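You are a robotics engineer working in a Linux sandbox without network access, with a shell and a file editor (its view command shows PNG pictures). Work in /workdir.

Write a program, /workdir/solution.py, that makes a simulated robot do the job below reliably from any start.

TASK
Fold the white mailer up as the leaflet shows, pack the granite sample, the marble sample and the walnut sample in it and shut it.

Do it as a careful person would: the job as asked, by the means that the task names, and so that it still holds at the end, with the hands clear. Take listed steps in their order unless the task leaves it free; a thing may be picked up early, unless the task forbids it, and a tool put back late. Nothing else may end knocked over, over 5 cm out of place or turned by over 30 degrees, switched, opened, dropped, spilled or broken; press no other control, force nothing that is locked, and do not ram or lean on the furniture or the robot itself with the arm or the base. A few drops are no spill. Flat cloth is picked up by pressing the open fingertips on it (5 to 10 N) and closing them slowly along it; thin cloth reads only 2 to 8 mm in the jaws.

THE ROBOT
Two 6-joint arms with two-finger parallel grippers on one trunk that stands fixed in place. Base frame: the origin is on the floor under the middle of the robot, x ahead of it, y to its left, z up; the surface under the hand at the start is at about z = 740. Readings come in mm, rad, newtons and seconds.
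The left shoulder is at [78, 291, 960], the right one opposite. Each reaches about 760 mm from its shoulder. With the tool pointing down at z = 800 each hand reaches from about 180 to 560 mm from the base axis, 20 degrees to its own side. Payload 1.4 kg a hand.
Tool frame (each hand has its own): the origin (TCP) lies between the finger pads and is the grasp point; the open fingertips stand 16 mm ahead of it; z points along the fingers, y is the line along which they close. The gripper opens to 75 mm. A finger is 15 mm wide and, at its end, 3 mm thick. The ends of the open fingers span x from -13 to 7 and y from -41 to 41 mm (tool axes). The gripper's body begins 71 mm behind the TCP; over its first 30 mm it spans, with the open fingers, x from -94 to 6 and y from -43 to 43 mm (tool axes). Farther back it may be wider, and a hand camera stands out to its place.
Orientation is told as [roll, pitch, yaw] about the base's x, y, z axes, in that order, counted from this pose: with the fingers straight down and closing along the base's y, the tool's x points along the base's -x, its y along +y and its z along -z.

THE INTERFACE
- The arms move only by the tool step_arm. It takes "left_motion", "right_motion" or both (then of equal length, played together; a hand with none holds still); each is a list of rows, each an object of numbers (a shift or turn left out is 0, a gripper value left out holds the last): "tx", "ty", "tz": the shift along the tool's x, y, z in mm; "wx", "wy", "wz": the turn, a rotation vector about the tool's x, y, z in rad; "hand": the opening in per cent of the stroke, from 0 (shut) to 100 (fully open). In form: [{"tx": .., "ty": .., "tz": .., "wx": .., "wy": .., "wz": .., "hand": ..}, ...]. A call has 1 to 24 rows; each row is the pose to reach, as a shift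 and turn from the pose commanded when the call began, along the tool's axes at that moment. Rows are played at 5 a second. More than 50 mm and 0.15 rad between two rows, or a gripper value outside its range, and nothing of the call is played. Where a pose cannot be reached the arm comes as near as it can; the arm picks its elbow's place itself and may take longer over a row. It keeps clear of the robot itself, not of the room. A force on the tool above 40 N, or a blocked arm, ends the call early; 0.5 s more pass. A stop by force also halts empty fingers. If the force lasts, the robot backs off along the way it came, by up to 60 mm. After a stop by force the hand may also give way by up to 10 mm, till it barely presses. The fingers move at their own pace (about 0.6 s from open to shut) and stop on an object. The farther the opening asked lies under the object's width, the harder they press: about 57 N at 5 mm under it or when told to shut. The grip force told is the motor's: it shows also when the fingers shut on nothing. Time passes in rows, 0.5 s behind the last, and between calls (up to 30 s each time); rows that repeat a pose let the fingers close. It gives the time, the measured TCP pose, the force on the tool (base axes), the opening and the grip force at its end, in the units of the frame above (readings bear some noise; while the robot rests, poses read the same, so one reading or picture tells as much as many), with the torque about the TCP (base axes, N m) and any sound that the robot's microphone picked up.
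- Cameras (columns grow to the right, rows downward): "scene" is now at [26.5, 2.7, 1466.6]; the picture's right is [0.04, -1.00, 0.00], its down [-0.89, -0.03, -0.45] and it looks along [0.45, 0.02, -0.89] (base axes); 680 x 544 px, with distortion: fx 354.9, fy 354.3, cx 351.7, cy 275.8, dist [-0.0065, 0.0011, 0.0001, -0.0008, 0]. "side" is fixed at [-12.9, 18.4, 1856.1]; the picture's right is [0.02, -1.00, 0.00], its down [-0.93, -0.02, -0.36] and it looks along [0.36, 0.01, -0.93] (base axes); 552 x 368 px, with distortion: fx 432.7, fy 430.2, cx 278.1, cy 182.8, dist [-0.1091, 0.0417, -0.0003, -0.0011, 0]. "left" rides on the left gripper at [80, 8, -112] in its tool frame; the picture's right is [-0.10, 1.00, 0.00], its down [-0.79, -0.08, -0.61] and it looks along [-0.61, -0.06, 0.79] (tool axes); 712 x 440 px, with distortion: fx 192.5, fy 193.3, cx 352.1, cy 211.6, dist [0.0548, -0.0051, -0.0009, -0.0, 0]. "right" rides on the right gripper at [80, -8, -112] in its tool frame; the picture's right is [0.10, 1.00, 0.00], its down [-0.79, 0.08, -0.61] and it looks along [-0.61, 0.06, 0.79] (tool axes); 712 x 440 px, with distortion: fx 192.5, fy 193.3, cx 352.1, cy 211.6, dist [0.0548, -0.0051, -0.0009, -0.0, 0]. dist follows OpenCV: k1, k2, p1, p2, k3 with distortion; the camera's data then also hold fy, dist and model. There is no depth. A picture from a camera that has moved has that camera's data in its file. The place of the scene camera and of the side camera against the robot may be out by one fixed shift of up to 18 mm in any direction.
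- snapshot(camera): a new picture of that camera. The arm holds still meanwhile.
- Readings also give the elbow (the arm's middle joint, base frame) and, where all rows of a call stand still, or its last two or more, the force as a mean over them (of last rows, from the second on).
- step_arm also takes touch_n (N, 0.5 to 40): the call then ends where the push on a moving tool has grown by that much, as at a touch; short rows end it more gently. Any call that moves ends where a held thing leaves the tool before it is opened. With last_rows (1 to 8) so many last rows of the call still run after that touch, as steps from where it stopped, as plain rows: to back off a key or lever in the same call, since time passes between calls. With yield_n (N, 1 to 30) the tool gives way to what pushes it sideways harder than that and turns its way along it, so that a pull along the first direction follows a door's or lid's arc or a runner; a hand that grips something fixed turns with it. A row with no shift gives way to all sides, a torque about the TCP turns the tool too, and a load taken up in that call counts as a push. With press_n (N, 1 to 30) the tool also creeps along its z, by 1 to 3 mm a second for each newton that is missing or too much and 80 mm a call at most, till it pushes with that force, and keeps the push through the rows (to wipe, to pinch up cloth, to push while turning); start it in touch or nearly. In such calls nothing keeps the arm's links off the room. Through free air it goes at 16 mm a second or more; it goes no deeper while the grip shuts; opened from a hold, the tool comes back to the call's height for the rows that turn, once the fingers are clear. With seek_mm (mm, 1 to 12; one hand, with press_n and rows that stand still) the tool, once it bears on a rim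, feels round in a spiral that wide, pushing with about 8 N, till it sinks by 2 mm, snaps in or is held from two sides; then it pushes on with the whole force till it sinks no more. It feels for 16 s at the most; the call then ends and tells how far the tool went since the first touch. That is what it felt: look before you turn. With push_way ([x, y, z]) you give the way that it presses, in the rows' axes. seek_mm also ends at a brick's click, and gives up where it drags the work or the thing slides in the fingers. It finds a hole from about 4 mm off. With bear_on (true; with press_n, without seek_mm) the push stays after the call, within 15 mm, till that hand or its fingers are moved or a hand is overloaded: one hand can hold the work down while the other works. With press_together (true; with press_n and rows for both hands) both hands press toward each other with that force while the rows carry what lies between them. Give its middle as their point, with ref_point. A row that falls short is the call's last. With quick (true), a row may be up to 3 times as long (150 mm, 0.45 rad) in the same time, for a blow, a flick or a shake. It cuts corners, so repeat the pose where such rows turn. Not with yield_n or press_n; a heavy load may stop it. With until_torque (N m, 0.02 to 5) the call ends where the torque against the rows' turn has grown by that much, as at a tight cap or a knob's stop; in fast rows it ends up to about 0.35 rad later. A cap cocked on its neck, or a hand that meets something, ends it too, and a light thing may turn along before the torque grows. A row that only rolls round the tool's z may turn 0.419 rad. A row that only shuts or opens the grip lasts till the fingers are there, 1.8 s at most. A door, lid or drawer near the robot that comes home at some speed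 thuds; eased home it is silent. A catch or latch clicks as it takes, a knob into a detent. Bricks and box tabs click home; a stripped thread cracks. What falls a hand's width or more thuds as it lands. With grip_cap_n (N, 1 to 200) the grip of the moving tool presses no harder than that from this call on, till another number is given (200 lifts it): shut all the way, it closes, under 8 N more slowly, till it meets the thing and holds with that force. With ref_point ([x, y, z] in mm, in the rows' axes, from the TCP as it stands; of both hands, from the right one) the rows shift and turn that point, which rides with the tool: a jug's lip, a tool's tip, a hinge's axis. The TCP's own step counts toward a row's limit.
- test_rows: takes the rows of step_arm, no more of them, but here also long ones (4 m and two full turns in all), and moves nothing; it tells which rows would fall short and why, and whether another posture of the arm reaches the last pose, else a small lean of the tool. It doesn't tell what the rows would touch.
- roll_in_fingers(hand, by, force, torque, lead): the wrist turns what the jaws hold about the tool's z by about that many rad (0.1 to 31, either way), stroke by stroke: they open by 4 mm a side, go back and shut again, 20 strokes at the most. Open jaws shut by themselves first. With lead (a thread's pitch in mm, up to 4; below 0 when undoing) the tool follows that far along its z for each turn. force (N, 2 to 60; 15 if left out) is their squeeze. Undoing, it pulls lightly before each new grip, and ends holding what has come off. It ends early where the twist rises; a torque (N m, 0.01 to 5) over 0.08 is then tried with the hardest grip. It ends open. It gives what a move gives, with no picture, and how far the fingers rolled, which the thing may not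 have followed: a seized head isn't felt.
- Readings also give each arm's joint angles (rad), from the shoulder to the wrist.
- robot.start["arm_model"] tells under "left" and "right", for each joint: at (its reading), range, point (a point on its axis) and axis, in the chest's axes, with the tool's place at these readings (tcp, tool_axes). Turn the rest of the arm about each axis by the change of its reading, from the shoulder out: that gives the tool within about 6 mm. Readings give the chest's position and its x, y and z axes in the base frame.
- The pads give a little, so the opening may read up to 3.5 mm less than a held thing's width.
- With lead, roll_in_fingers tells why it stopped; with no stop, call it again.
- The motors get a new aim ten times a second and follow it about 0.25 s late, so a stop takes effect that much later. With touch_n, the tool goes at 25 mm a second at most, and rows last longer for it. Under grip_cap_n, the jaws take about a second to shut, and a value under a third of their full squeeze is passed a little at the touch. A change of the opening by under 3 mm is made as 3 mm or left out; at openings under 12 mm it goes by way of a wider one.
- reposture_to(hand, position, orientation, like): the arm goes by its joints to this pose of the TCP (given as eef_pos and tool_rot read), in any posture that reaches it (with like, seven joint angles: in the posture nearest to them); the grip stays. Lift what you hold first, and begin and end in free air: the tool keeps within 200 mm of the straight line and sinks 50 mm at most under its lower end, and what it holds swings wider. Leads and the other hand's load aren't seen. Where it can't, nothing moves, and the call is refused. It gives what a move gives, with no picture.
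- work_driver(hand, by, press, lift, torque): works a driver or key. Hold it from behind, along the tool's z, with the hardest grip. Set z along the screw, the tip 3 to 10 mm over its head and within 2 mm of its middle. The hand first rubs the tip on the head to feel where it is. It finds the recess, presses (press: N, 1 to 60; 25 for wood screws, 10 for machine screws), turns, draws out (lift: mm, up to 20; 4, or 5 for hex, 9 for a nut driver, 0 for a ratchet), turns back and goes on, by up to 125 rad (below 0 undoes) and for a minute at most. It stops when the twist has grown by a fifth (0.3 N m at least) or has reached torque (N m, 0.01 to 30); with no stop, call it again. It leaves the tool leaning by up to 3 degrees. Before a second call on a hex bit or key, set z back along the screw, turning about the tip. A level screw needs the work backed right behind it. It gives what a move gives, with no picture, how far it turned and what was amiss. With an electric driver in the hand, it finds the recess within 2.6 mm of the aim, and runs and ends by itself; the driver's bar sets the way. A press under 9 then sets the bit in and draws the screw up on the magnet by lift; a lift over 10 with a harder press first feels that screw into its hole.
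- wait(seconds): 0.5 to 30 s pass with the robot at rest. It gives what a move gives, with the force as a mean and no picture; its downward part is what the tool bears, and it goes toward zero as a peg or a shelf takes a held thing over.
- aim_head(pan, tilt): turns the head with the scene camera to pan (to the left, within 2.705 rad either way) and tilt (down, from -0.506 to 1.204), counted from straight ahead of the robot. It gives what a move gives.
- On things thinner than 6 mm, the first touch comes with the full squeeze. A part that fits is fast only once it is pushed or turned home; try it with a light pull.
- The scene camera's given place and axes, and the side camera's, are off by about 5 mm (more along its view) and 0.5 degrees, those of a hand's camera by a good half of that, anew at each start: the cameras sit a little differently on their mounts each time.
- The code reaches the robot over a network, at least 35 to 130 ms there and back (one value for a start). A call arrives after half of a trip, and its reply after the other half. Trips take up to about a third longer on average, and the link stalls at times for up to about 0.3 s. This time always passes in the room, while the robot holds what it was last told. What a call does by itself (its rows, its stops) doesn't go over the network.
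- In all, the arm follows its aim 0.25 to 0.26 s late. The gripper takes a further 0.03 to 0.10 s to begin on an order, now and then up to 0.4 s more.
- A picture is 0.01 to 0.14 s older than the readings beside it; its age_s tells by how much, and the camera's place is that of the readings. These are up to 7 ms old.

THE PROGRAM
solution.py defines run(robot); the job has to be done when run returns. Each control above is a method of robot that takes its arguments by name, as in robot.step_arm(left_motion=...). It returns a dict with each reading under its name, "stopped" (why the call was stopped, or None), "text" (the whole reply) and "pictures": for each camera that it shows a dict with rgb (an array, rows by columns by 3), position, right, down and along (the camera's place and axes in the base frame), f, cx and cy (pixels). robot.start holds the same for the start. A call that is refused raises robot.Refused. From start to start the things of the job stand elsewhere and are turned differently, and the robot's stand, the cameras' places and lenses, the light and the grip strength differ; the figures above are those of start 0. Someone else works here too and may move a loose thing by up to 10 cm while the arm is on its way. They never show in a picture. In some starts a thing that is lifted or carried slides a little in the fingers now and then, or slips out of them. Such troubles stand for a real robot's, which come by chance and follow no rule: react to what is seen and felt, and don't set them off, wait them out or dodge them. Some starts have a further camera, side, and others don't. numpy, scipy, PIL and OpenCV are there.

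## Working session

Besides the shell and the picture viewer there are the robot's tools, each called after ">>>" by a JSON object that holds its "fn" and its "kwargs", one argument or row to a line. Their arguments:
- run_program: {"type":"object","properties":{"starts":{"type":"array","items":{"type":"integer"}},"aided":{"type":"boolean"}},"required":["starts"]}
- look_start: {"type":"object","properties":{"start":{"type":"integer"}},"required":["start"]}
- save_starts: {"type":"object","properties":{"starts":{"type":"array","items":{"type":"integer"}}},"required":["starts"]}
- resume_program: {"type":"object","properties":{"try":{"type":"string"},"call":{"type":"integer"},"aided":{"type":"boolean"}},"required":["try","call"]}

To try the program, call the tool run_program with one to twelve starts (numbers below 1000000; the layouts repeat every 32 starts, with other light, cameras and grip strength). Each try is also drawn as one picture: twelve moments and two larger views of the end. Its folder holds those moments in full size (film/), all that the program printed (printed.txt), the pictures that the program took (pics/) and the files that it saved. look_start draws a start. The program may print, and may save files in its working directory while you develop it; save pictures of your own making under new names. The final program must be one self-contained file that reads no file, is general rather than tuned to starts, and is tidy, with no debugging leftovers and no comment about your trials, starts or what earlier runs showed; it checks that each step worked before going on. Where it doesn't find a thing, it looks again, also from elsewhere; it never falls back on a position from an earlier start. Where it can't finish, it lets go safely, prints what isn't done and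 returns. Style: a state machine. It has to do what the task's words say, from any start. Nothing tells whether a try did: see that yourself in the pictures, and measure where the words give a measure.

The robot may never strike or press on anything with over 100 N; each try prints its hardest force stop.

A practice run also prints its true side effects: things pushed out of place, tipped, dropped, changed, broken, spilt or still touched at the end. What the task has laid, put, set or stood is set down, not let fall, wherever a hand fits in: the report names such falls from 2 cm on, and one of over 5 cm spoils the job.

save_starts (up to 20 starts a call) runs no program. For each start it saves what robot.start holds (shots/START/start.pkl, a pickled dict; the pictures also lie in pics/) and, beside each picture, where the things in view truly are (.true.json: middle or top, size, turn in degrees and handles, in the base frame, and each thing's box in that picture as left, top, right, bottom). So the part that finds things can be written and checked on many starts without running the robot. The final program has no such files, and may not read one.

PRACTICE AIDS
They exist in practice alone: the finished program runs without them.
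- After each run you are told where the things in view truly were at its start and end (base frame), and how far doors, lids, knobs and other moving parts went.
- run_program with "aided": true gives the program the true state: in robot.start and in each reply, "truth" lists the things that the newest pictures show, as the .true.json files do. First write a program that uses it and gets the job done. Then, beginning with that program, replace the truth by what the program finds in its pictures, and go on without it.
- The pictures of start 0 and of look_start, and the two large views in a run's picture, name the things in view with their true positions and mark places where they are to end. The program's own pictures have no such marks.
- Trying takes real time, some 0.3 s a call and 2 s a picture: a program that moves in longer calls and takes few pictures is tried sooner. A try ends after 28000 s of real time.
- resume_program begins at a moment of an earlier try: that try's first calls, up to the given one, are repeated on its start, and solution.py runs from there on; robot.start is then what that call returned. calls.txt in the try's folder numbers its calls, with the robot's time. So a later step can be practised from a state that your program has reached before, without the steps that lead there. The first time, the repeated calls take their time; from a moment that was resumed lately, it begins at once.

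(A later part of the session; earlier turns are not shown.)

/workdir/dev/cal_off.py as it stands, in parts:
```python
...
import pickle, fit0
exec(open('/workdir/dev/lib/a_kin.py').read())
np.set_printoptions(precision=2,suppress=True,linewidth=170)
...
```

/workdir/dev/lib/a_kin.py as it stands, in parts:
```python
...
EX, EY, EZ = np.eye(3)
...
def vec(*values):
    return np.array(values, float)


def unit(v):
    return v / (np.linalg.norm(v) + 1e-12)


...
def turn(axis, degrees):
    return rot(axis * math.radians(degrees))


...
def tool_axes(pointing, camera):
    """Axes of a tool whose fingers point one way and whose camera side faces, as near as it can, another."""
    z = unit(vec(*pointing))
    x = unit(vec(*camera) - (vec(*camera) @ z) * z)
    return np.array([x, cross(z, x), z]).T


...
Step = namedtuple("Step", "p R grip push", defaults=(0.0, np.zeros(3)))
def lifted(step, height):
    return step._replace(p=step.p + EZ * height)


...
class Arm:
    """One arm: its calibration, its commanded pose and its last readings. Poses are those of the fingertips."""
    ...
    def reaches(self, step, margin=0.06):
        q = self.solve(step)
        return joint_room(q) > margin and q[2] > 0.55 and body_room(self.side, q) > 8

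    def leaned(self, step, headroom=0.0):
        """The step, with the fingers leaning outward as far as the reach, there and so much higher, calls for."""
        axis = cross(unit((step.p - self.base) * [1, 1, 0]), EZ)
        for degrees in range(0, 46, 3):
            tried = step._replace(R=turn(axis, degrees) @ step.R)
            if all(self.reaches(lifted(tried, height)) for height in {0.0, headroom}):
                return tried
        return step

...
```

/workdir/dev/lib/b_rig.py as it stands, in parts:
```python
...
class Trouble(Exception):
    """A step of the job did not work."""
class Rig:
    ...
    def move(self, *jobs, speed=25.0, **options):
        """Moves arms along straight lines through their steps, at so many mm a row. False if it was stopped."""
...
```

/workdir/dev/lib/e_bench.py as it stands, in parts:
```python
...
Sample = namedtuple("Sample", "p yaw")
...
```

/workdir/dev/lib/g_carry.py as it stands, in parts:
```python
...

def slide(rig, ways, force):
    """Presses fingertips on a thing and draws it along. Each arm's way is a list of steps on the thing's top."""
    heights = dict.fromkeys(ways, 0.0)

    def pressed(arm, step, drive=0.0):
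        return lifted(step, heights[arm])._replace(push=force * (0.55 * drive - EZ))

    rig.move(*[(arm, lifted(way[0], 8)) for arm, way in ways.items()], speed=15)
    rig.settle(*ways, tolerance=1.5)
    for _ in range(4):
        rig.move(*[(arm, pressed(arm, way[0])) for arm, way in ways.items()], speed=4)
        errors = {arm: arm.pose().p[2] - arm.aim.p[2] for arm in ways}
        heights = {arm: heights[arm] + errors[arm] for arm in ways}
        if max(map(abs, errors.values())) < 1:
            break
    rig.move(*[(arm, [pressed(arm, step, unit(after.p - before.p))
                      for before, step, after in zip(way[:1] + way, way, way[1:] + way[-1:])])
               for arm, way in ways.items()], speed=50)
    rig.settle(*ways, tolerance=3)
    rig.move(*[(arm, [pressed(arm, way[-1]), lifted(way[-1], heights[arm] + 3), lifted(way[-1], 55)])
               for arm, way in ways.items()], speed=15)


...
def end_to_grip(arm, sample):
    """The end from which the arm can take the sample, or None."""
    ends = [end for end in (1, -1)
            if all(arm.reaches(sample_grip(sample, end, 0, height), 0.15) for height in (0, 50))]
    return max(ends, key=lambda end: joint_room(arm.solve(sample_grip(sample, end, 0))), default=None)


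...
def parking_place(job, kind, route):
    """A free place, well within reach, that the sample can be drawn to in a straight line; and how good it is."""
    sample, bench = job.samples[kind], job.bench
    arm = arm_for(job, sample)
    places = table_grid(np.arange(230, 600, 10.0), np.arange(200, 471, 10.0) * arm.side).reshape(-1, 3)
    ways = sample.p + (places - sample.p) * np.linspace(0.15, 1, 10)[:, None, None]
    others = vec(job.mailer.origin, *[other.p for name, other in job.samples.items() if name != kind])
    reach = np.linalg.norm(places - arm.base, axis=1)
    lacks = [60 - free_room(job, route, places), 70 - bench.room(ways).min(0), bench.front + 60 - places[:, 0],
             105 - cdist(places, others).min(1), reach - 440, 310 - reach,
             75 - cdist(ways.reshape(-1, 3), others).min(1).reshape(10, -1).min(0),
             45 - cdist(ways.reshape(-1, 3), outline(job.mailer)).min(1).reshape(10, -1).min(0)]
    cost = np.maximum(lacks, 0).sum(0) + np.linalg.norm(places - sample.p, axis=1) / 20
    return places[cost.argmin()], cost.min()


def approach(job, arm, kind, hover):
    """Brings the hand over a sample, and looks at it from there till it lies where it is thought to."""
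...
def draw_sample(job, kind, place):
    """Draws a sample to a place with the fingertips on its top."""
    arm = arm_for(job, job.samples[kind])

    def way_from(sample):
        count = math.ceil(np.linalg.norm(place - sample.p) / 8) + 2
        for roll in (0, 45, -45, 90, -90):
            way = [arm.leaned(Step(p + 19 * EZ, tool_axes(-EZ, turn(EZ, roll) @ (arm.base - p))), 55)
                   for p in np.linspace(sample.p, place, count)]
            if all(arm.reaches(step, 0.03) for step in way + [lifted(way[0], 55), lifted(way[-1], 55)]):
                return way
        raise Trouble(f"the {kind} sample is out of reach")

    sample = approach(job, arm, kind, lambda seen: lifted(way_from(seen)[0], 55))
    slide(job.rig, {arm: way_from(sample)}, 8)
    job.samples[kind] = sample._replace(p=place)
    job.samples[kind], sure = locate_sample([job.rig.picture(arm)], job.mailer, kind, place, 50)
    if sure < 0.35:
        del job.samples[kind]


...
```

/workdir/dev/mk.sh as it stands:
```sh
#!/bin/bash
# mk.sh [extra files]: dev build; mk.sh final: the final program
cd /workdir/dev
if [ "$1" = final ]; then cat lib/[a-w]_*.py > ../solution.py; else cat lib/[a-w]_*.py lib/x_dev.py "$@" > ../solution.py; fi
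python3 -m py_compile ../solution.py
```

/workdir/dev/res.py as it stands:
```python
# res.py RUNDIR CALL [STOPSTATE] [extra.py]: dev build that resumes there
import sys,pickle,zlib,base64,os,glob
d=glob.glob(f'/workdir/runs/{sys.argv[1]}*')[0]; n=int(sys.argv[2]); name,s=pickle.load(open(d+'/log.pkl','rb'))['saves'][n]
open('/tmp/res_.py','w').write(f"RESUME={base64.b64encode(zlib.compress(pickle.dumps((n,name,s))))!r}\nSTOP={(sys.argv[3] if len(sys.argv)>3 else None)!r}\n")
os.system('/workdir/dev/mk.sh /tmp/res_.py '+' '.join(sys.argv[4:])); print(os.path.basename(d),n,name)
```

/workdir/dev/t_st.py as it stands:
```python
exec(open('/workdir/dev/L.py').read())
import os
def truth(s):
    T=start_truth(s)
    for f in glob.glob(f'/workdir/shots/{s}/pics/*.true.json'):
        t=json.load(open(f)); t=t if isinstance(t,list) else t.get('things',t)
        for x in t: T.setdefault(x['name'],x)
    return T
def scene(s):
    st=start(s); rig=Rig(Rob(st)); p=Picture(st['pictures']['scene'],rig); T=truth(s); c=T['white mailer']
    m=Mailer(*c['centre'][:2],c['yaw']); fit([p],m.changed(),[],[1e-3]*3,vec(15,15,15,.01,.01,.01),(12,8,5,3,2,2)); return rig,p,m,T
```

```bash
cd /workdir/dev; python3 - <<'E'
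s=open('lib/g_carry.py').read()
s=s.replace('''def slide(rig, ways, force):
    """Presses fingertips on a thing and draws it along. Each arm's way is a list of steps on the thing's top."""
    heights = dict.fromkeys(ways, 0.0)

    def pressed(arm, step, drive=0.0):
        return lifted(step, heights[arm])._replace(push=force * (0.55 * drive - EZ))
''','''def driven(way, force):
    """The steps of a way, pressing down and pulling against the bench's friction."""
    return [step._replace(push=force * (0.55 * unit(after.p - before.p) - EZ))
            for before, step, after in zip(way[:1] + way, way, way[1:] + way[-1:])]


def slide(rig, ways, force):
    """Presses fingertips on a thing and draws it along. Each arm's way is a list of steps on the thing's top."""
    heights = dict.fromkeys(ways, 0.0)

    def pressed(arm, step):
        return lifted(step, heights[arm])._replace(push=-force * EZ)
''')
s=s.replace('''    rig.move(*[(arm, [pressed(arm, step, unit(after.p - before.p))
                      for before, step, after in zip(way[:1] + way, way, way[1:] + way[-1:])])
               for arm, way in ways.items()], speed=50)
''','''    rig.move(*[(arm, [lifted(step, heights[arm]) for step in driven(way, force)]) for arm, way in ways.items()],
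             speed=50)
''')
s=s.replace('''            if all(arm.reaches(step, 0.03) for step in way + [lifted(way[0], 55), lifted(way[-1], 55)]):''','''            ends = [way[0]._replace(push=-8 * EZ), lifted(way[0], 55), lifted(way[-1], 55)]
            if all(arm.reaches(step, 0.03) for step in driven(way, 8) + ends):''')
open('lib/g_carry.py','w').write(s)
E
python3 t_plan.py 4 10 19 20 21 3 9 2; cat > t_pk.py <<'E'
exec(open('/workdir/dev/L.py').read())
a=Arm('left')
for x in range(560,220,-30):
    print(x,*['%2d'%sum(end_to_grip(a,Sample(vec(x,y,740),yaw)) is None for yaw in range(0,180,15)) for y in range(480,180,-40)])
E
python3 t_pk.py
```

```text
4 y0=-10 g[370 350]  room=120 >[382 -10 -90]  draw marble FAIL the walnut sample is out of reach[' line 222', ' line 200', ' line 175', ' line 200', ' line 198'] 2s
10 y0=-10 w[ 480 -370]  room=44 >[382 -10 -90]  draw granite  2s
19 y0=-10  room=84 >[382 -10 -90]  draw granite  2s
20 y0=-10  room=164 >[440 -10 -90]  draw walnut r table=-29 2s
21 y0=-10  room=33 >[382 -10 -90]  draw granite l keepout=5 2s
3 y0=-10 m[370 350] w[ 350 -420] g[490 350] r keepout=4 room=148 >[382 -10 -90]   2s
9 y0=-40 m[490 320] g[380 320] w[ 480 -400]  room=25 >[440 -40 -90]   2s
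2 y0=-10 w[ 370 -370]  room=27 >[382 -10 -90]  draw granite  2s
560  2  1  0  0  0  0  0  0
530  0  0  0  0  0  0  0  0
500  0  0  0  0  0  0  0  0
470  0  0  0  0  0  0  0  0
440  0  0  0  0  0  0  0  0
410  0  0  0  0  0  0  0  0
380  0  0  0  0  0  0  0  0
350  0  0  0  0  0  0  0  0
320  1  2  2  2  2  2  2  2
290  2  3  5  5  5  5  5  5
260  4  5  7  8  8  8  8  7
230  5  8  9  9 10 10  9  8
```

```bash
cd /workdir/dev; python3 - <<'E'
s=open('lib/a_kin.py').read()
s=s.replace("for degrees in range(0, 46, 3):","for degrees in sorted(range(-21, 46, 3), key=abs):")
s=s.replace("with the fingers leaning outward as far as the reach, there and so much higher, calls for","with the fingers leaning out or in as far as the reach, there and so much higher, calls for")
open('lib/a_kin.py','w').write(s)
s=open('lib/g_carry.py').read()
old=s[s.index("    def way_from(sample):"):s.index("    sample = approach(job, arm, kind, lambda seen: lifted(way_from")]
new='''    def way_from(sample):
        line = np.linspace(sample.p, place, math.ceil(np.linalg.norm(place - sample.p) / 8) + 2) + 19 * EZ
        for roll in (0, 45, -45, 90, -90):
            upright = [Step(p, tool_axes(-EZ, turn(EZ, roll) @ (arm.base - p))) for p in line]
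            way = [arm.leaned(step, 55) for step in driven(upright, 8)]
            free = [step._replace(push=np.zeros(3)) for step in way]
            if all(arm.reaches(step, 0.03) for step in way + [free[0], lifted(free[0], 55), lifted(free[-1], 55)]):
                return free
        raise Trouble(f"the {kind} sample is out of reach")

'''
s=s.replace(old,new)
s=s.replace("reach - 440, 310 - reach,","reach - 450,").replace("np.arange(230, 600, 10.0)","np.arange(350, 600, 10.0)")
open('lib/g_carry.py','w').write(s)
E
(python3 t_plan.py $(seq 0 10) > /tmp/p0 2>&1 & python3 t_plan.py $(seq 11 21) > /tmp/p1 2>&1; wait); cat /tmp/p0 /tmp/p1 | grep -E "FAIL|keep|joint|SWING|table|Error"; python3 -c "
import cv2,numpy as np
cv2.imwrite('/workdir/view/a.png',cv2.imread('/workdir/view/p0.png'))"
```

```text
3 y0=-10 m[360 350] w[ 350 -420] g[500 350] r keepout=4 room=148 >[382 -10 -90]   3s
4 y0=-10 g[350 350]  room=120 >[382 -10 -90]  draw marble draw walnut r keepout=-1 2s
10 y0=-10 w[ 480 -370]  room=44 >[382 -10 -90]  draw granite l keepout=-1 2s
19 y0=-10  room=84 >[382 -10 -90]  draw granite l keepout=-3 2s
20 y0=-10  room=164 >[440 -10 -90]  draw walnut r table=-30 2s
21 y0=-10  room=33 >[382 -10 -90]  draw granite l keepout=5 1s
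```

View /workdir/view/a.png

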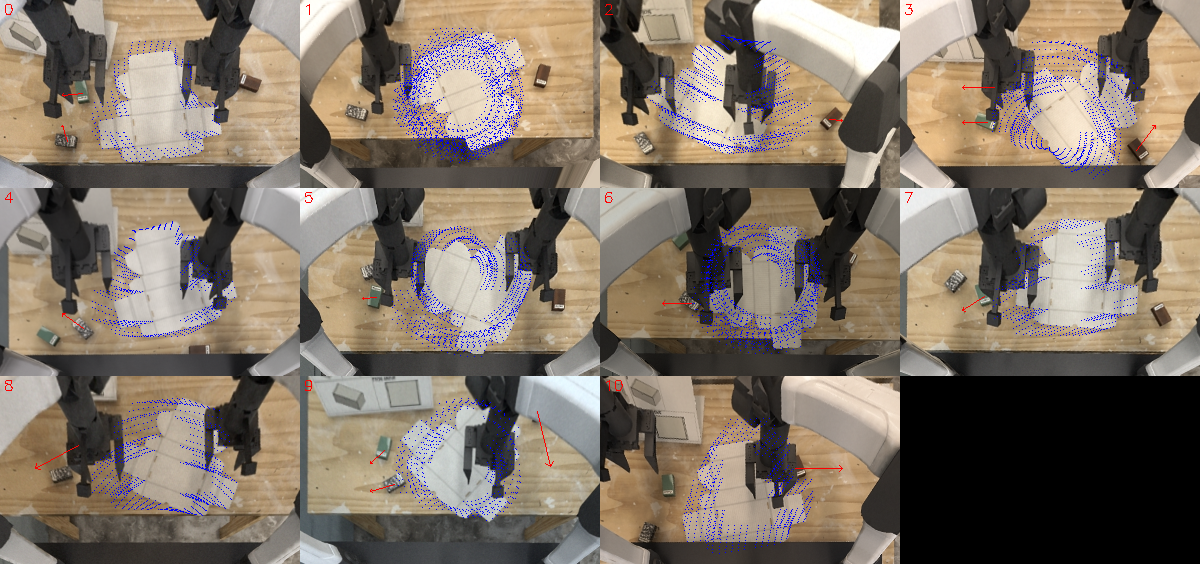

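```bash
cd /workdir/dev; ./mk.sh
```

```text
(no output)
```

>>> {"fn": "run_program", "kwargs": {
  "starts": [0,1,9,4],
  "aided": true
}}

```text
start 0: the program ran to its end; ended at 1026 s after 537 calls; force stops 0; side effects: none; picture: runs/052_start0/film.png
truly, at the start (base frame, mm): white mailer middle [340.0, -38.0, 741.0], turned -83.0 degrees; granite sample middle [283.0, 331.0, 749.0], turned -8.0 degrees; white mailer inside top [344.0, -37.0, 743.0], turned -83.0 degrees; marble sample middle [475.0, 270.0, 749.0], turned -80.0 degrees; walnut sample middle [514.0, -388.0, 749.0], turned 160.0 degrees; white mailer right front ear middle [266.0, -180.0, 741.0], turned to -0.0 degrees (shut 90.0, open 0.0); white mailer right outer wall middle [358.0, -176.0, 741.0], turned to 0.0 degrees (shut 90.0, open 0.0); white mailer right wall top middle [362.0, -211.0, 741.0], turned to 0.0 degrees (shut 90.0, open 0.0); white mailer front wall middle [248.0, -49.0, 741.0], turned to 0.0 degrees (shut 90.0, open 0.0); white mailer left inner wall middle [313.0, 170.0, 741.0], turned to 0.0 degrees (shut 90.0, open 0.0); white mailer right inner wall middle [366.0, -245.0, 741.0], turned to 0.0 degrees (shut 90.0, open 0.0); white mailer left wall top middle [318.0, 136.0, 741.0], turned to 0.0 degrees (shut 90.0, open 0.0); white mailer left outer wall middle [322.0, 101.0, 741.0], turned to 0.0 degrees (shut 90.0, open 0.0); white mailer right back ear middle [448.0, -157.0, 741.0], turned to 0.0 degrees (shut 90.0, open 0.0); white mailer left front ear middle [232.0, 82.0, 741.0], turned to -0.0 degrees (shut 90.0, open 0.0); white mailer back wall middle [432.0, -26.0, 741.0], turned to -0.0 degrees (shut 90.0, open 0.0)
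truly, at the end (base frame, mm): white mailer middle [381.0, -7.0, 741.0], turned -92.0 degrees; granite sample middle [283.0, 331.0, 749.0], turned -8.0 degrees; white mailer inside top [385.0, -8.0, 743.0], turned -92.0 degrees; marble sample middle [471.0, 338.0, 749.0], turned -70.0 degrees; walnut sample middle [514.0, -388.0, 749.0], turned 160.0 degrees; white mailer right inner wall middle [376.0, -168.0, 786.0], turned to 81.8 degrees (shut 90.0, open 0.0); white mailer left wall top middle [385.0, 148.0, 786.0], turned to 55.9 degrees (shut 90.0, open 0.0); white mailer left inner wall middle [385.0, 118.0, 799.0], turned to 64.7 degrees (shut 90.0, open 0.0); white mailer right wall top middle [375.0, -180.0, 757.0], turned to 24.9 degrees (shut 90.0, open 0.0); white mailer right lid wing middle [446.0, -130.0, 865.0], turned to -3.9 degrees (shut 90.0, open 0.0); white mailer left outer wall middle [385.0, 125.0, 762.0], turned to 40.7 degrees (shut 90.0, open 0.0); white mailer left lid wing middle [451.0, 111.0, 865.0], turned to 1.3 degrees (shut 90.0, open 0.0); white mailer left front ear middle [351.0, 98.0, 771.0], turned to 90.1 degrees (shut 90.0, open 0.0); white mailer right outer wall middle [376.0, -147.0, 748.0], turned to 12.0 degrees (shut 90.0, open 0.0); white mailer right front ear middle [344.0, -110.0, 771.0], turned to 92.5 degrees (shut 90.0, open 0.0); white mailer left back ear middle [419.0, 99.0, 773.0], turned to 83.5 degrees (shut 90.0, open 0.0)
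truly, parts that move: white mailer right front ear turns from 90 (shut) to 0 (open) degrees: -0 at the start, -73.3 to 157.1 on the way, 92.5 at the end; white mailer right outer wall turns from 90 (shut) to 0 (open) degrees: 0 at the start, -0.1 to 90.4 on the way, 12 at the end; white mailer right wall top turns from 90 (shut) to 0 (open) degrees: 0 at the start, 0 to 50.9 on the way, 24.9 at the end; white mailer front wall turns from 90 (shut) to 0 (open) degrees: 0 at the start, 0 to 159.5 on the way, 91.1 at the end; white mailer left inner wall turns from 90 (shut) to 0 (open) degrees: 0 at the start, -1.3 to 109.9 on the way, 64.7 at the end; white mailer right inner wall turns from 90 (shut) to 0 (open) degrees: 0 at the start, -1.2 to 154 on the way, 81.8 at the end; white mailer left wall top turns from 90 (shut) to 0 (open) degrees: 0 at the start, 0 to 98.3 on the way, 55.9 at the end; white mailer left outer wall turns from 90 (shut) to 0 (open) degrees: 0 at the start, -0.1 to 90.4 on the way, 40.7 at the end
end right side {'place mailer': 1, 'right side': 4}

start 1: the program ran to its end; ended at 465 s after 322 calls; force stops 0; side effects: none; picture: runs/052_start1/film.png
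truly, at the start (base frame, mm): white mailer middle [558.0, -57.0, 741.0], turned 111.0 degrees; granite sample middle [399.0, 372.0, 749.0], turned -17.0 degrees; white mailer inside top [554.0, -58.0, 743.0], turned 111.0 degrees; marble sample middle [542.0, 326.0, 749.0], turned 64.0 degrees; walnut sample middle [539.0, -361.0, 749.0], turned -106.0 degrees; white mailer right inner wall middle [484.0, 139.0, 741.0], turned to 0.0 degrees (shut 90.0, open 0.0); white mailer right back ear middle [425.0, 34.0, 741.0], turned to 0.0 degrees (shut 90.0, open 0.0); white mailer right wall top middle [496.0, 107.0, 741.0], turned to 0.0 degrees (shut 90.0, open 0.0); white mailer right lid wing middle [342.0, -10.0, 741.0], turned to 0.0 degrees (shut 90.0, open 0.0); white mailer right outer wall middle [508.0, 74.0, 741.0], turned to 0.0 degrees (shut 90.0, open 0.0); white mailer right front ear middle [597.0, 99.0, 741.0], turned to -0.0 degrees (shut 90.0, open 0.0); white mailer back wall middle [470.0, -90.0, 741.0], turned to -0.0 degrees (shut 90.0, open 0.0); white mailer left lid wing middle [427.0, -235.0, 741.0], turned to 0.0 degrees (shut 90.0, open 0.0); white mailer lid middle [385.0, -122.0, 741.0], turned to 0.0 degrees (shut 90.0, open 0.0); white mailer tuck flap middle [303.0, -153.0, 741.0], turned to -0.0 degrees (shut 90.0, open 0.0); white mailer left back ear middle [519.0, -213.0, 741.0], turned to 0.0 degrees (shut 90.0, open 0.0)
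truly, at the end (base frame, mm): white mailer middle [440.0, -8.0, 741.0], turned -96.0 degrees; granite sample middle [399.0, 372.0, 749.0], turned -17.0 degrees; white mailer inside top [444.0, -8.0, 743.0], turned -96.0 degrees; marble sample middle [542.0, 326.0, 749.0], turned 64.0 degrees; walnut sample middle [539.0, -361.0, 749.0], turned -106.0 degrees; white mailer right inner wall middle [417.0, -216.0, 742.0], turned to 0.0 degrees (shut 90.0, open 0.0); white mailer right wall top middle [421.0, -182.0, 742.0], turned to 0.1 degrees (shut 90.0, open 0.0); white mailer left inner wall middle [462.0, 200.0, 742.0], turned to 0.0 degrees (shut 90.0, open 0.0); white mailer left wall top middle [458.0, 166.0, 742.0], turned to 0.0 degrees (shut 90.0, open 0.0); white mailer left front ear middle [363.0, 134.0, 742.0], turned to 0.1 degrees (shut 90.0, open 0.0); white mailer right outer wall middle [425.0, -147.0, 742.0], turned to 0.1 degrees (shut 90.0, open 0.0); white mailer left outer wall middle [455.0, 131.0, 742.0], turned to 0.0 degrees (shut 90.0, open 0.0); white mailer right front ear middle [334.0, -130.0, 742.0], turned to 0.1 degrees (shut 90.0, open 0.0); white mailer right back ear middle [517.0, -149.0, 742.0], turned to 0.1 degrees (shut 90.0, open 0.0); white mailer left back ear middle [545.0, 114.0, 742.0], turned to 0.1 degrees (shut 90.0, open 0.0); white mailer front wall middle [347.0, 2.0, 742.0], turned to 0.1 degrees (shut 90.0, open 0.0)
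truly, parts that move: white mailer right inner wall turns from 90 (shut) to 0 (open) degrees: 0 at the start, 0 to 0 on the way, 0 at the end; white mailer right back ear turns from 90 (shut) to 0 (open) degrees: 0 at the start, 0 to 0.2 on the way, 0.1 at the end; white mailer right wall top turns from 90 (shut) to 0 (open) degrees: 0 at the start, 0 to 0.1 on the way, 0.1 at the end; white mailer right lid wing turns from 90 (shut) to 0 (open) degrees: 0 at the start, 0 to 0.1 on the way, 0.1 at the end; white mailer right outer wall turns from 90 (shut) to 0 (open) degrees: 0 at the start, 0 to 0.1 on the way, 0.1 at the end; white mailer right front ear turns from 90 (shut) to 0 (open) degrees: -0 at the start, -0 to 0.1 on the way, 0.1 at the end; white mailer back wall turns from 90 (shut) to 0 (open) degrees: -0 at the start, -0.1 to -0 on the way, 0 at the end; white mailer left lid wing turns from 90 (shut) to 0 (open) degrees: 0 at the start, 0 to 0.1 on the way, 0.1 at the end
clear bench: the walnut sample is not where it was
front wall: a move ended early: out of reach
front wall: a move ended early: out of reach
front wall: a move ended early: out of reach
front wall: a move ended early: out of reach
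front wall: a move ended early: out of reach
end front wall {'find samples': 1, 'place mailer': 5, 'front wall': 4}

start 9: the program ran to its end; ended at 10 s after 6 calls; force stops 0; side effects: none; picture: runs/052_start9/film.png
truly, at the start (base frame, mm): white mailer middle [471.0, -16.0, 741.0], turned -133.0 degrees; granite sample middle [417.0, 221.0, 749.0], turned 30.0 degrees; white mailer inside top [474.0, -19.0, 743.0], turned -133.0 degrees; marble sample middle [554.0, 263.0, 749.0], turned -104.0 degrees; walnut sample middle [708.0, -349.0, 749.0], turned 85.0 degrees; white mailer right front ear middle [314.0, -51.0, 741.0], turned to -0.0 degrees (shut 90.0, open 0.0); white mailer right outer wall middle [376.0, -119.0, 741.0], turned to 0.0 degrees (shut 90.0, open 0.0); white mailer right wall top middle [353.0, -145.0, 741.0], turned to 0.0 degrees (shut 90.0, open 0.0); white mailer right inner wall middle [330.0, -170.0, 741.0], turned to 0.0 degrees (shut 90.0, open 0.0); white mailer right back ear middle [449.0, -175.0, 741.0], turned to 0.0 degrees (shut 90.0, open 0.0); white mailer front wall middle [403.0, 47.0, 741.0], turned to 0.0 degrees (shut 90.0, open 0.0); white mailer back wall middle [540.0, -79.0, 741.0], turned to -0.0 degrees (shut 90.0, open 0.0); white mailer right lid wing middle [526.0, -230.0, 741.0], turned to 0.0 degrees (shut 90.0, open 0.0); white mailer left front ear middle [493.0, 144.0, 741.0], turned to -0.0 degrees (shut 90.0, open 0.0); white mailer lid middle [607.0, -141.0, 741.0], turned to -0.0 degrees (shut 90.0, open 0.0); white mailer left outer wall middle [566.0, 87.0, 741.0], turned to 0.0 degrees (shut 90.0, open 0.0)
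truly, at the end (base frame, mm): white mailer middle [471.0, -16.0, 741.0], turned -133.0 degrees; granite sample middle [417.0, 221.0, 749.0], turned 30.0 degrees; white mailer inside top [474.0, -19.0, 743.0], turned -133.0 degrees; marble sample middle [554.0, 263.0, 749.0], turned -104.0 degrees; walnut sample middle [708.0, -349.0, 749.0], turned 85.0 degrees; white mailer right inner wall middle [330.0, -170.0, 741.0], turned to 0.0 degrees (shut 90.0, open 0.0); white mailer right wall top middle [353.0, -145.0, 741.0], turned to 0.0 degrees (shut 90.0, open 0.0); white mailer right back ear middle [449.0, -175.0, 741.0], turned to 0.0 degrees (shut 90.0, open 0.0); white mailer right outer wall middle [376.0, -119.0, 741.0], turned to 0.0 degrees (shut 90.0, open 0.0); white mailer right lid wing middle [526.0, -230.0, 741.0], turned to 0.0 degrees (shut 90.0, open 0.0); white mailer right front ear middle [314.0, -51.0, 741.0], turned to -0.0 degrees (shut 90.0, open 0.0); white mailer left front ear middle [493.0, 144.0, 741.0], turned to -0.0 degrees (shut 90.0, open 0.0)
truly, parts that move: white mailer right front ear turns from 90 (shut) to 0 (open) degrees: -0 at the start, -0 to -0 on the way, -0 at the end; white mailer right outer wall turns from 90 (shut) to 0 (open) degrees: 0 at the start, 0 to 0 on the way, 0 at the end; white mailer right wall top turns from 90 (shut) to 0 (open) degrees: 0 at the start, 0 to 0 on the way, 0 at the end; white mailer right inner wall turns from 90 (shut) to 0 (open) degrees: 0 at the start, 0 to 0 on the way, 0 at the end; white mailer right back ear turns from 90 (shut) to 0 (open) degrees: 0 at the start, 0 to 0 on the way, 0 at the end; white mailer front wall turns from 90 (shut) to 0 (open) degrees: 0 at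 the start, 0 to 0 on the way, 0 at the end; white mailer back wall turns from 90 (shut) to 0 (open) degrees: -0 at the start, -0 to -0 on the way, -0 at the end; white mailer right lid wing turns from 90 (shut) to 0 (open) degrees: 0 at the start, 0 to 0 on the way, 0 at the end
end survey {}

start 4: the program ran to its end; ended at 1404 s after 787 calls; force stops 2, the hardest at 49 N; side effects: none; picture: runs/052_start4/film.png
truly, at the start (base frame, mm): white mailer middle [405.0, -99.0, 741.0], turned -75.0 degrees; granite sample middle [289.0, 268.0, 749.0], turned 132.0 degrees; white mailer inside top [409.0, -98.0, 743.0], turned -75.0 degrees; marble sample middle [259.0, 404.0, 749.0], turned -34.0 degrees; walnut sample middle [197.0, -192.0, 749.0], turned 3.0 degrees; white mailer front wall middle [315.0, -122.0, 741.0], turned to 0.0 degrees (shut 90.0, open 0.0); white mailer right front ear middle [349.0, -250.0, 741.0], turned to -0.0 degrees (shut 90.0, open 0.0); white mailer left front ear middle [283.0, 6.0, 741.0], turned to -0.0 degrees (shut 90.0, open 0.0); white mailer right outer wall middle [440.0, -234.0, 741.0], turned to 0.0 degrees (shut 90.0, open 0.0); white mailer left outer wall middle [370.0, 37.0, 741.0], turned to 0.0 degrees (shut 90.0, open 0.0); white mailer left inner wall middle [352.0, 104.0, 741.0], turned to 0.0 degrees (shut 90.0, open 0.0); white mailer back wall middle [495.0, -75.0, 741.0], turned to -0.0 degrees (shut 90.0, open 0.0); white mailer right wall top middle [449.0, -268.0, 741.0], turned to 0.0 degrees (shut 90.0, open 0.0); white mailer left wall top middle [361.0, 71.0, 741.0], turned to 0.0 degrees (shut 90.0, open 0.0); white mailer right inner wall middle [458.0, -301.0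, 741.0], turned to 0.0 degrees (shut 90.0, open 0.0); white mailer right back ear middle [527.0, -204.0, 741.0], turned to 0.0 degrees (shut 90.0, open 0.0)
truly, at the end (base frame, mm): white mailer middle [390.0, -43.0, 741.0], turned -89.0 degrees; granite sample middle [398.0, 6.0, 752.0], turned 92.0 degrees; white mailer inside top [394.0, -43.0, 743.0], turned -89.0 degrees; walnut sample middle [398.0, -93.0, 752.0], turned -89.0 degrees; white mailer right wall top middle [392.0, -148.0, 805.0], turned to 85.3 degrees (shut 90.0, open 0.0); white mailer left wall top middle [389.0, 62.0, 804.0], turned to 94.2 degrees (shut 90.0, open 0.0); white mailer right front ear middle [358.0, -149.0, 772.0], turned to 89.5 degrees (shut 90.0, open 0.0); white mailer left front ear middle [354.0, 62.0, 772.0], turned to 89.5 degrees (shut 90.0, open 0.0); white mailer right outer wall middle [392.0, -152.0, 773.0], turned to 89.6 degrees (shut 90.0, open 0.0); white mailer left outer wall middle [389.0, 65.0, 773.0], turned to 89.6 degrees (shut 90.0, open 0.0); white mailer right inner wall middle [392.0, -144.0, 774.0], turned to 94.1 degrees (shut 90.0, open 0.0); white mailer right lid wing middle [392.0, -139.0, 779.0], turned to 93.3 degrees (shut 90.0, open 0.0); white mailer left inner wall middle [389.0, 58.0, 773.0], turned to 85.1 degrees (shut 90.0, open 0.0); white mailer left lid wing middle [390.0, 51.0, 779.0], turned to 96.1 degrees (shut 90.0, open 0.0); white mailer left back ear middle [422.0, 63.0, 771.0], turned to 89.6 degrees (shut 90.0, open 0.0); white mailer lid middle [391.0, -43.0, 802.0], turned to 91.5 degrees (shut 90.0, open 0.0)
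truly, parts that move: white mailer front wall turns from 90 (shut) to 0 (open) degrees: 0 at the start, 0 to 159.2 on the way, 89.4 at the end; white mailer right front ear turns from 90 (shut) to 0 (open) degrees: -0 at the start, -72.5 to 158 on the way, 89.5 at the end; white mailer left front ear turns from 90 (shut) to 0 (open) degrees: -0 at the start, -72.5 to 157 on the way, 89.5 at the end; white mailer right outer wall turns from 90 (shut) to 0 (open) degrees: 0 at the start, 0 to 90.4 on the way, 89.6 at the end; white mailer left outer wall turns from 90 (shut) to 0 (open) degrees: 0 at the start, -0.1 to 90.4 on the way, 89.6 at the end; white mailer left inner wall turns from 90 (shut) to 0 (open) degrees: 0 at the start, 0 to 108.2 on the way, 85.1 at the end; white mailer back wall turns from 90 (shut) to 0 (open) degrees: -0 at the start, -0 to 153.2 on the way, 90.7 at the end; white mailer right wall top turns from 90 (shut) to 0 (open) degrees: 0 at the start, 0 to 99.3 on the way, 85.3 at the end
pack walnut: the walnut sample is not where it was
right side: a move ended early: stopped in row 1 (left hand): the force on the tool passed its limit at 49 N (the readings are from after the stop); the commanded pose is now the measured one
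pack walnut: the walnut sample is not where it was
right side: a move ended early: stopped in row 3 (left hand): the force on the tool passed its limit at 48 N (the readings are from after the stop); the commanded pose is now the measured one
end shut lid {'find samples': 2, 'place mailer': 2, 'right side': 2, 'pack marble': 1, 'pack walnut': 3, 'shut lid': 4}
```

```bash
cd /workdir/runs; du -sh 052*; ls 052_start4; cut -c1-250 052_start4/log.txt
```

```text
101M	052_start0
73M	052_start1
150M	052_start4
8.3M	052_start9
calls.txt
film
film.png
log.pkl
log.txt
pics
printed.txt
solution.py
[0] >>> survey  t=0 real=0
[3]    track 1 share 0.99 moved 11.4 [ 395.7 -102.   -75. ]
[6]    track 3 share 0.51 moved 5.4 [ 391.9 -105.7  -75. ]
[6]    track 3 share 0.52 moved 3.3 [ 391.9 -105.8  -75.1]
[6]    track 3 share 0.52 moved 12.9 [ 391.6 -106.   -75.1]
[6]    track 3 share 0.51 moved 10.5 [ 393.4 -109.9  -75.1]
[6]    = [ 391.6 -106.   -75.1]/[405. -99. -75.] 
[6] >>> calibrate  t=6 real=13
[31]    = [ 408.7 -100.1  -75.3]/[405. -99. -75.] 
[31] >>> find samples  t=42 real=44
[39]    = [ 408.4 -100.2  -75.3]/[405. -99. -75.]  gra=[292. 267.  44.]/[289. 268. 749.  42.] mar=[261. 404.  56.]/[259. 404. 749.  56.] wal=[ 201. -193.   96.]/[ 197. -192.  749.   93.]
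[39] >>> clear bench  t=52 real=58
[41]    locate granite [292. 271.  44.] 0.80 [289. 268. 749.  42.]
[48]    locate granite [342. 312.  52.] 0.80 [339. 310. 749.  49.]
[52]    = [ 408.2 -100.4  -75.3]/[405. -99. -75.]  gra=[342. 312.  52.]/[339. 310. 749.  49.] mar=[261. 404.  56.]/[259. 404. 749.  56.] wal=[ 201. -193.   96.]/[ 197. -192.  749.   93.]
[52] >>> place mailer  t=66 real=72
[63]    track 3 share 0.85 moved 21.8 [385.3 -54.1 -85.6]
[63]    = [385.3 -54.1 -85.6]/[382. -52. -86.] 
[63] >>> place mailer 1 t=83 real=93
[74]    track 3 share 0.86 moved 7.8 [382.5 -44.9 -88.2]
[74]    = [382.5 -44.9 -88.2]/[380. -43. -88.] 
[74] >>> refine calibration  t=97 real=106
[111]    = [381.9 -44.7 -88.3]/[380. -43. -88.] 
[111] >>> front wall  t=144 real=150
[154]    track 3 share 0.85 moved 3.5 [383.9 -44.6 -87.5]
[154]    = [383.9 -44.6 -87.5]/[382. -43. -88.] front=93/94 lfe=-39/-40 rfe=-39/-40 
[154] >>> lift lid  t=226 real=257
[198]    = [384.6 -44.8 -87.2]/[382. -44. -87.] front=93/94 back=40/-0 lfe=-39/-40 rfe=-39/-40 rw=28/32 
[198] >>> back wall  t=320 real=373
[222]    = [384.2 -46.5 -87.3]/[382. -45. -87.] front=88/94 back=93/-0 lfe=-39/-40 lbe=-23/-23 rfe=-39/-40 rbe=-22/0 rw=27/28 
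[222] >>> left ears  t=381 real=459
[252]    track 3 share 0.81 moved 9.1 [387.5 -49.5 -89.4]
[252]    = [387.5 -49.5 -89.4]/[385. -47. -89.] front=82/89 back=86/91 lfe=94/92 lbe=88/84 rfe=-38/-40 rbe=-22/-23 rw=28/28 
[252] >>> right ears  t=462 real=567
[283]    = [388.  -48.8 -89.5]/[386. -47. -89.] front=81/82 back=69/86 lbe=89/84 rw=34/35 
[283] >>> square walls  t=544 real=676
[306]    = [388.8 -48.4 -89.2]/[387. -47. -89.] front=92/81 back=91/71 lbe=90/84 rfe=96/93 rbe=95/90 rw=35/35 
[306] >>> left side  t=597 real=734
[326]    track 2 share 0.92 moved 3.0 [391.1 -47.1 -88.9]
[337]    ! step_arm ['heard: click, click']
[349]    = [390.2 -48.7 -89.3]/[387. -47. -89.] front=90/91 back=89/91 lbe=90/84 lw=4/1 lt=86/92 rfe=97/93 rbe=95/90 rw=35/35 
[349] >>> flatten wing  t=679 real=841
[368]    = [390.5 -48.2 -89.2]/[387. -47. -89.] front=90/90 back=88/88 lw=3/1 lt=85/92 rfe=97/93 rbe=95/90 rw=-9/-8 
[368] >>> right side  t=717 real=883
[397]    ! step_arm ['heard: click, click']
[409]    = [391.2 -48.6 -89.1]/[388. -47. -89.] front=89/90 back=90/88 lw=3/1 lt=84/92 rw=-8/-8 rt=80/85 ri=87/94 
[409] >>> pack granite  t=795 real=988
[411]    locate granite [340. 310.  48.] 0.76 [339. 310. 749.  49.]
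[428]    locate granite [396.5  14.4 128. ] 0.55 [393.   2. 752.   1.]
[433]    = [391.7 -49.7 -89.1]/[388. -47. -89.] front=89/90 back=89/89 lw=4/1 lt=83/92 rw=-7/-8 rt=80/85 ri=87/94  gra=in[-63.   6.]/[393.   2. 752.   1.] mar=[261. 404.  56.]/[259. 404. 749.  56.] wal=[ 201. -193.   96.]/[ 197. -192.  749.   93.]
[433] >>> pack marble  t=828 real=1023
[435]    locate marble [259. 406.  64.] 0.64 [259. 404. 749.  56.]
[444]    locate marble [346. 404.  52.] 0.65 [344. 401. 749.  48.]
[448]    = [391.4 -50.  -89. ]/[388. -47. -89.] front=89/90 back=89/89 lw=3/1 lt=81/92 rw=-7/-8 rt=79/85 ri=87/94  gra=in[-63.   6.]/[393.   2. 752.   1.] mar=[346. 404.  52.]/[344. 401. 749.  48.] wal=[ 201. -193.   96.]/[ 197. -192.  749.   93.]
[448] >>> pack marble 1 t=848 real=1042
[450]    locate marble [346. 402.  48.] 0.62 [344. 401. 749.  48.]
[460]    track 1 share 0.91 moved 3.3 [392.5 -47.6 -89.4]
[466]    locate marble [411.4 -49.9 112. ] 0.46 [395. -49. 752.   1.]
[471]    = [391.6 -47.9 -89.2]/[388. -47. -89.] front=89/90 back=89/89 lw=3/1 lt=81/92 rw=-7/-8 rt=77/85 ri=87/94  gra=in[-63.   6.]/[393.   3. 752.   1.] mar=in[ 0. 20.]/[395. -49. 752.   1.] wal=[ 201. -193.   96.]/[ 197. -192.  749.   93.]
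[471] >>> pack walnut  t=881 real=1076
[473]    locate walnut [ 215. -197.   80.] 0.43 [ 197. -192.  749.   93.]
[475]    locate walnut [ 203. -197.  104.] 0.42 [ 197. -192.  749.   93.]
[477]    locate walnut [ 209. -195.  112.] 0.41 [ 197. -192.  749.   93.]
[477]    TROUBLE <run_path>.Trouble: the walnut sample is not where it was ['pack_sample 1678', 'draw_sample 1656', 'approach 1639']
[493]    = [391.2 -49.  -89.2]/[388. -47. -89.] front=89/90 back=88/89 lw=3/1 lt=81/92 rw=-7/-8 rt=76/85 ri=87/94  gra=in[-63.   6.]/[393.   3. 752.   1.] mar=in[ 0. 20.]/[395. -49. 752.   1.] wal=?/[ 197. -192.  749.   93.]
[493] >>> find samples 1 t=902 real=1092
[501]    = [391.1 -48.9 -89.1]/[388. -47. -89.] front=89/90 back=88/89 lw=3/1 lt=80/92 rw=-7/-8 rt=75/85 ri=87/94  gra=in[-63.   6.]/[393.   3. 752.   1.] mar=in[ 0. 20.]/[395. -49. 752.   1.] wal=[ 197. -195.   92.]/[ 197. -192.  749.   93.]
[501] >>> right side 1 t=905 real=1099
[505]    ! step_arm ['stopped in row 1 (left hand): the force on the tool passed its limit at 49 N (the readings are from after the stop); the commanded pose is now the measured one']
[505]    TROUBLE <run_path>.Trouble: a move ended early: stopped in row 1 (left hand): the force on the tool passed its limit at 49 N (the readings are from after the stop); the commanded pose is now the measured one ['roll_side 1309', 'hold 1015', '
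[521]    = [391.8 -48.5 -89.1]/[388. -47. -89.] front=89/90 back=88/89 lw=3/1 lt=81/92 rw=-7/-8 rt=81/85 ri=87/94 
[521] >>> pack walnut 1 t=929 real=1120
[523]    locate walnut [ 209. -197.  116.] 0.34 [ 197. -192.  749.   93.]
[523]    TROUBLE <run_path>.Trouble: the walnut sample is not where it was ['pack_sample 1678', 'draw_sample 1656', 'approach 1639']
[539]    = [391.2 -49.  -89.1]/[388. -47. -89.] front=89/90 back=88/89 lw=3/1 lt=80/92 rw=-7/-8 rt=79/85 ri=87/94  gra=in[-63.   6.]/[394.   3. 752.   1.] mar=in[ 0. 20.]/[395. -49. 752.   1.] wal=?/[ 197. -192.  749.   93.]
[539] >>> find samples 2 t=948 real=1134
[547]    = [391.5 -48.7 -89.2]/[388. -47. -89.] front=89/90 back=88/89 lw=3/1 lt=80/92 rw=-7/-8 rt=77/85 ri=87/94  gra=in[-63.   6.]/[394.   3. 752.   1.] mar=in[ 0. 20.]/[395. -49. 752.   1.] wal=[ 200. -194.   92.]/[ 197. -192.  749.   93.]
[547] >>> pack walnut 2 t=956 real=1143
[549]    locate walnut [ 210. -196.  112.] 0.38 [ 197. -192.  749.   93.]
[551]    locate walnut [ 204. -198.  104.] 0.40 [ 197. -192.  749.   93.]
[553]    locate walnut [ 206. -196.  108.] 0.41 [ 197. -192.  749.   93.]
[560]    locate walnut [ 342. -384.   56.] 0.61 [ 341. -378.  749.   56.]
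[564]    = [391.1 -47.6 -89.1]/[388. -47. -89.] front=89/90 back=88/89 lw=4/1 lt=80/92 rw=-7/-8 rt=76/85 ri=87/94  gra=in[-63.   6.]/[394.   3. 752.   1.] mar=in[ 0. 20.]/[395. -49. 752.   1.] wal=[ 342. -384.   56.]/[ 341. -378.  749.   56.]
[564] >>> pack walnut 3 t=978 real=1163
[566]    locate walnut [ 342. -384.   56.] 0.73 [ 341. -378.  749.   56.]
[574]    track 1 share 0.94 moved 3.5 [393.2 -49.  -89.5]
[580]    locate walnut [409.9 -94.6 112. ] 0.47 [396. -97. 752.   1.]
[585]    = [391.6 -48.4 -89.7]/[388. -47. -89.] front=93/90 back=88/89 lw=5/1 lt=81/92 rw=-8/-8 rt=75/85 ri=87/94  gra=in[-63.   6.]/[394.   3. 752.   1.] mar=in[ 0. 20.]/[395. -45. 752. 178.] wal=in[47. 18.]/[396. -97. 752.   1.]
[585] >>> right side 2 t=1008 real=1196
[592]    ! step_arm ['stopped in row 3 (left hand): the force on the tool passed its limit at 48 N (the readings are from after the stop); the commanded pose is now the measured one']
[592]    TROUBLE <run_path>.Trouble: a move ended early: stopped in row 3 (left hand): the force on the tool passed its limit at 48 N (the readings are from after the stop); the commanded pose is now the measured one ['roll_side 1309', 'hold 1015', '
[608]    track 3 share 0.87 moved 9.5 [399.5 -51.8 -90.1]
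[608]    = [399.5 -51.8 -90.1]/[395. -51. -89.] front=93/90 back=88/89 lw=4/1 lt=81/92 rw=-8/-8 rt=87/85 ri=90/94 
[608] >>> place mailer 2 t=1034 real=1222
[623]    track 3 share 0.87 moved 13.2 [393.5 -45.  -89.7]
[623]    = [393.5 -45.  -89.7]/[390. -44. -89.] front=93/90 back=89/89 lw=5/1 lt=81/92 rw=-9/-8 rt=85/85 ri=90/94 
[623] >>> tuck flap  t=1050 real=1243
[625]    track 1 share 0.97 moved 3.3 [395.6 -45.9 -89.3]
[643]    = [392.6 -45.  -89.4]/[390. -44. -89.] front=93/90 back=91/89 lid=-6/-1 tuck=64/0 lw=4/1 lt=81/92 rw=-8/-8 rt=83/85 ri=90/94 
[643] >>> left wing  t=1093 real=1305
[645]    track 1 share 0.89 moved 3.5 [395.6 -45.8 -89.6]
[664]    = [393.9 -46.2 -89.7]/[390. -44. -89.] front=93/90 back=89/90 lid=-9/-6 tuck=64/63 lw=96/96 lt=82/92 rw=-7/-8 rt=80/85 ri=89/94 
[664] >>> right wing  t=1141 real=1371
[684]    = [393.6 -46.1 -89.7]/[390. -44. -89.] front=94/90 back=90/89 lid=-9/-9 tuck=65/63 lw=96/96 lt=82/92 rw=99/93 rt=76/85 ri=89/94 
[684] >>> shut lid  t=1188 real=1441
[686]    track 1 share 0.97 moved 3.6 [395.9 -46.6 -89.1]
[708]    = [393.8 -48.5 -89.3]/[390. -44. -89.] front=96/90 back=93/91 lid=85/91 tuck=89/62 lw=91/96 lt=82/94 li=91/86 rw=91/93 rt=76/85 ri=89/94 
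[708] >>> shut lid 1 t=1246 real=1531
[710]    track 1 share 0.93 moved 3.7 [397.3 -47.7 -89.2]
[717]    track 2 share 0.91 moved 4.4 [397.9 -47.9 -89.3]
[727]    track 3 share 0.89 moved 4.0 [394.2 -48.6 -89.2]
[727]    = [394.2 -48.6 -89.2]/[390. -44. -89.] front=97/89 back=93/91 lid=85/92 tuck=89/88 lw=91/96 lt=81/94 li=91/86 rw=91/93 rt=77/85 ri=89/94 
[727] >>> shut lid 2 t=1285 real=1588
[729]    track 1 share 0.93 moved 3.0 [397.1 -47.8 -89.1]
[737]    track 2 share 0.92 moved 4.0 [398.  -47.  -89.1]
[747]    track 3 share 0.88 moved 4.5 [394.4 -48.5 -89.3]
[747]    = [394.4 -48.5 -89.3]/[390. -45. -89.] front=98/89 back=93/91 lid=84/92 tuck=89/88 lw=91/96 lt=80/94 li=91/86 rw=91/93 rt=77/85 ri=88/94 
[747] >>> shut lid 3 t=1324 real=1648
[749]    track 1 share 0.93 moved 3.3 [397.3 -48.3 -89.1]
[758]    track 2 share 0.89 moved 3.8 [397.7 -45.7 -89.2]
[768]    track 3 share 0.88 moved 4.8 [394.1 -47.8 -89.5]
[768]    = [394.1 -47.8 -89.5]/[390. -43. -89.] front=98/89 back=93/91 lid=85/92 tuck=89/88 lw=91/96 lt=80/95 li=90/84 rw=91/93 rt=77/85 ri=88/94 
[768] >>> shut lid 4 t=1365 real=1707
[770]    track 1 share 0.92 moved 3.5 [396.9 -46.8 -89.2]
[777]    track 2 share 0.91 moved 4.3 [397.9 -45.8 -89.2]
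[787]    track 3 share 0.87 moved 4.8 [394.1 -47.5 -89.5]
[787]    = [394.1 -47.5 -89.5]/[390. -43. -89.] front=98/89 back=93/91 lid=85/92 tuck=89/88 lw=91/96 lt=79/94 li=90/85 rw=91/93 rt=77/85 ri=88/94 
[787] STOPPED at shut lid t=1404 real=1768
```

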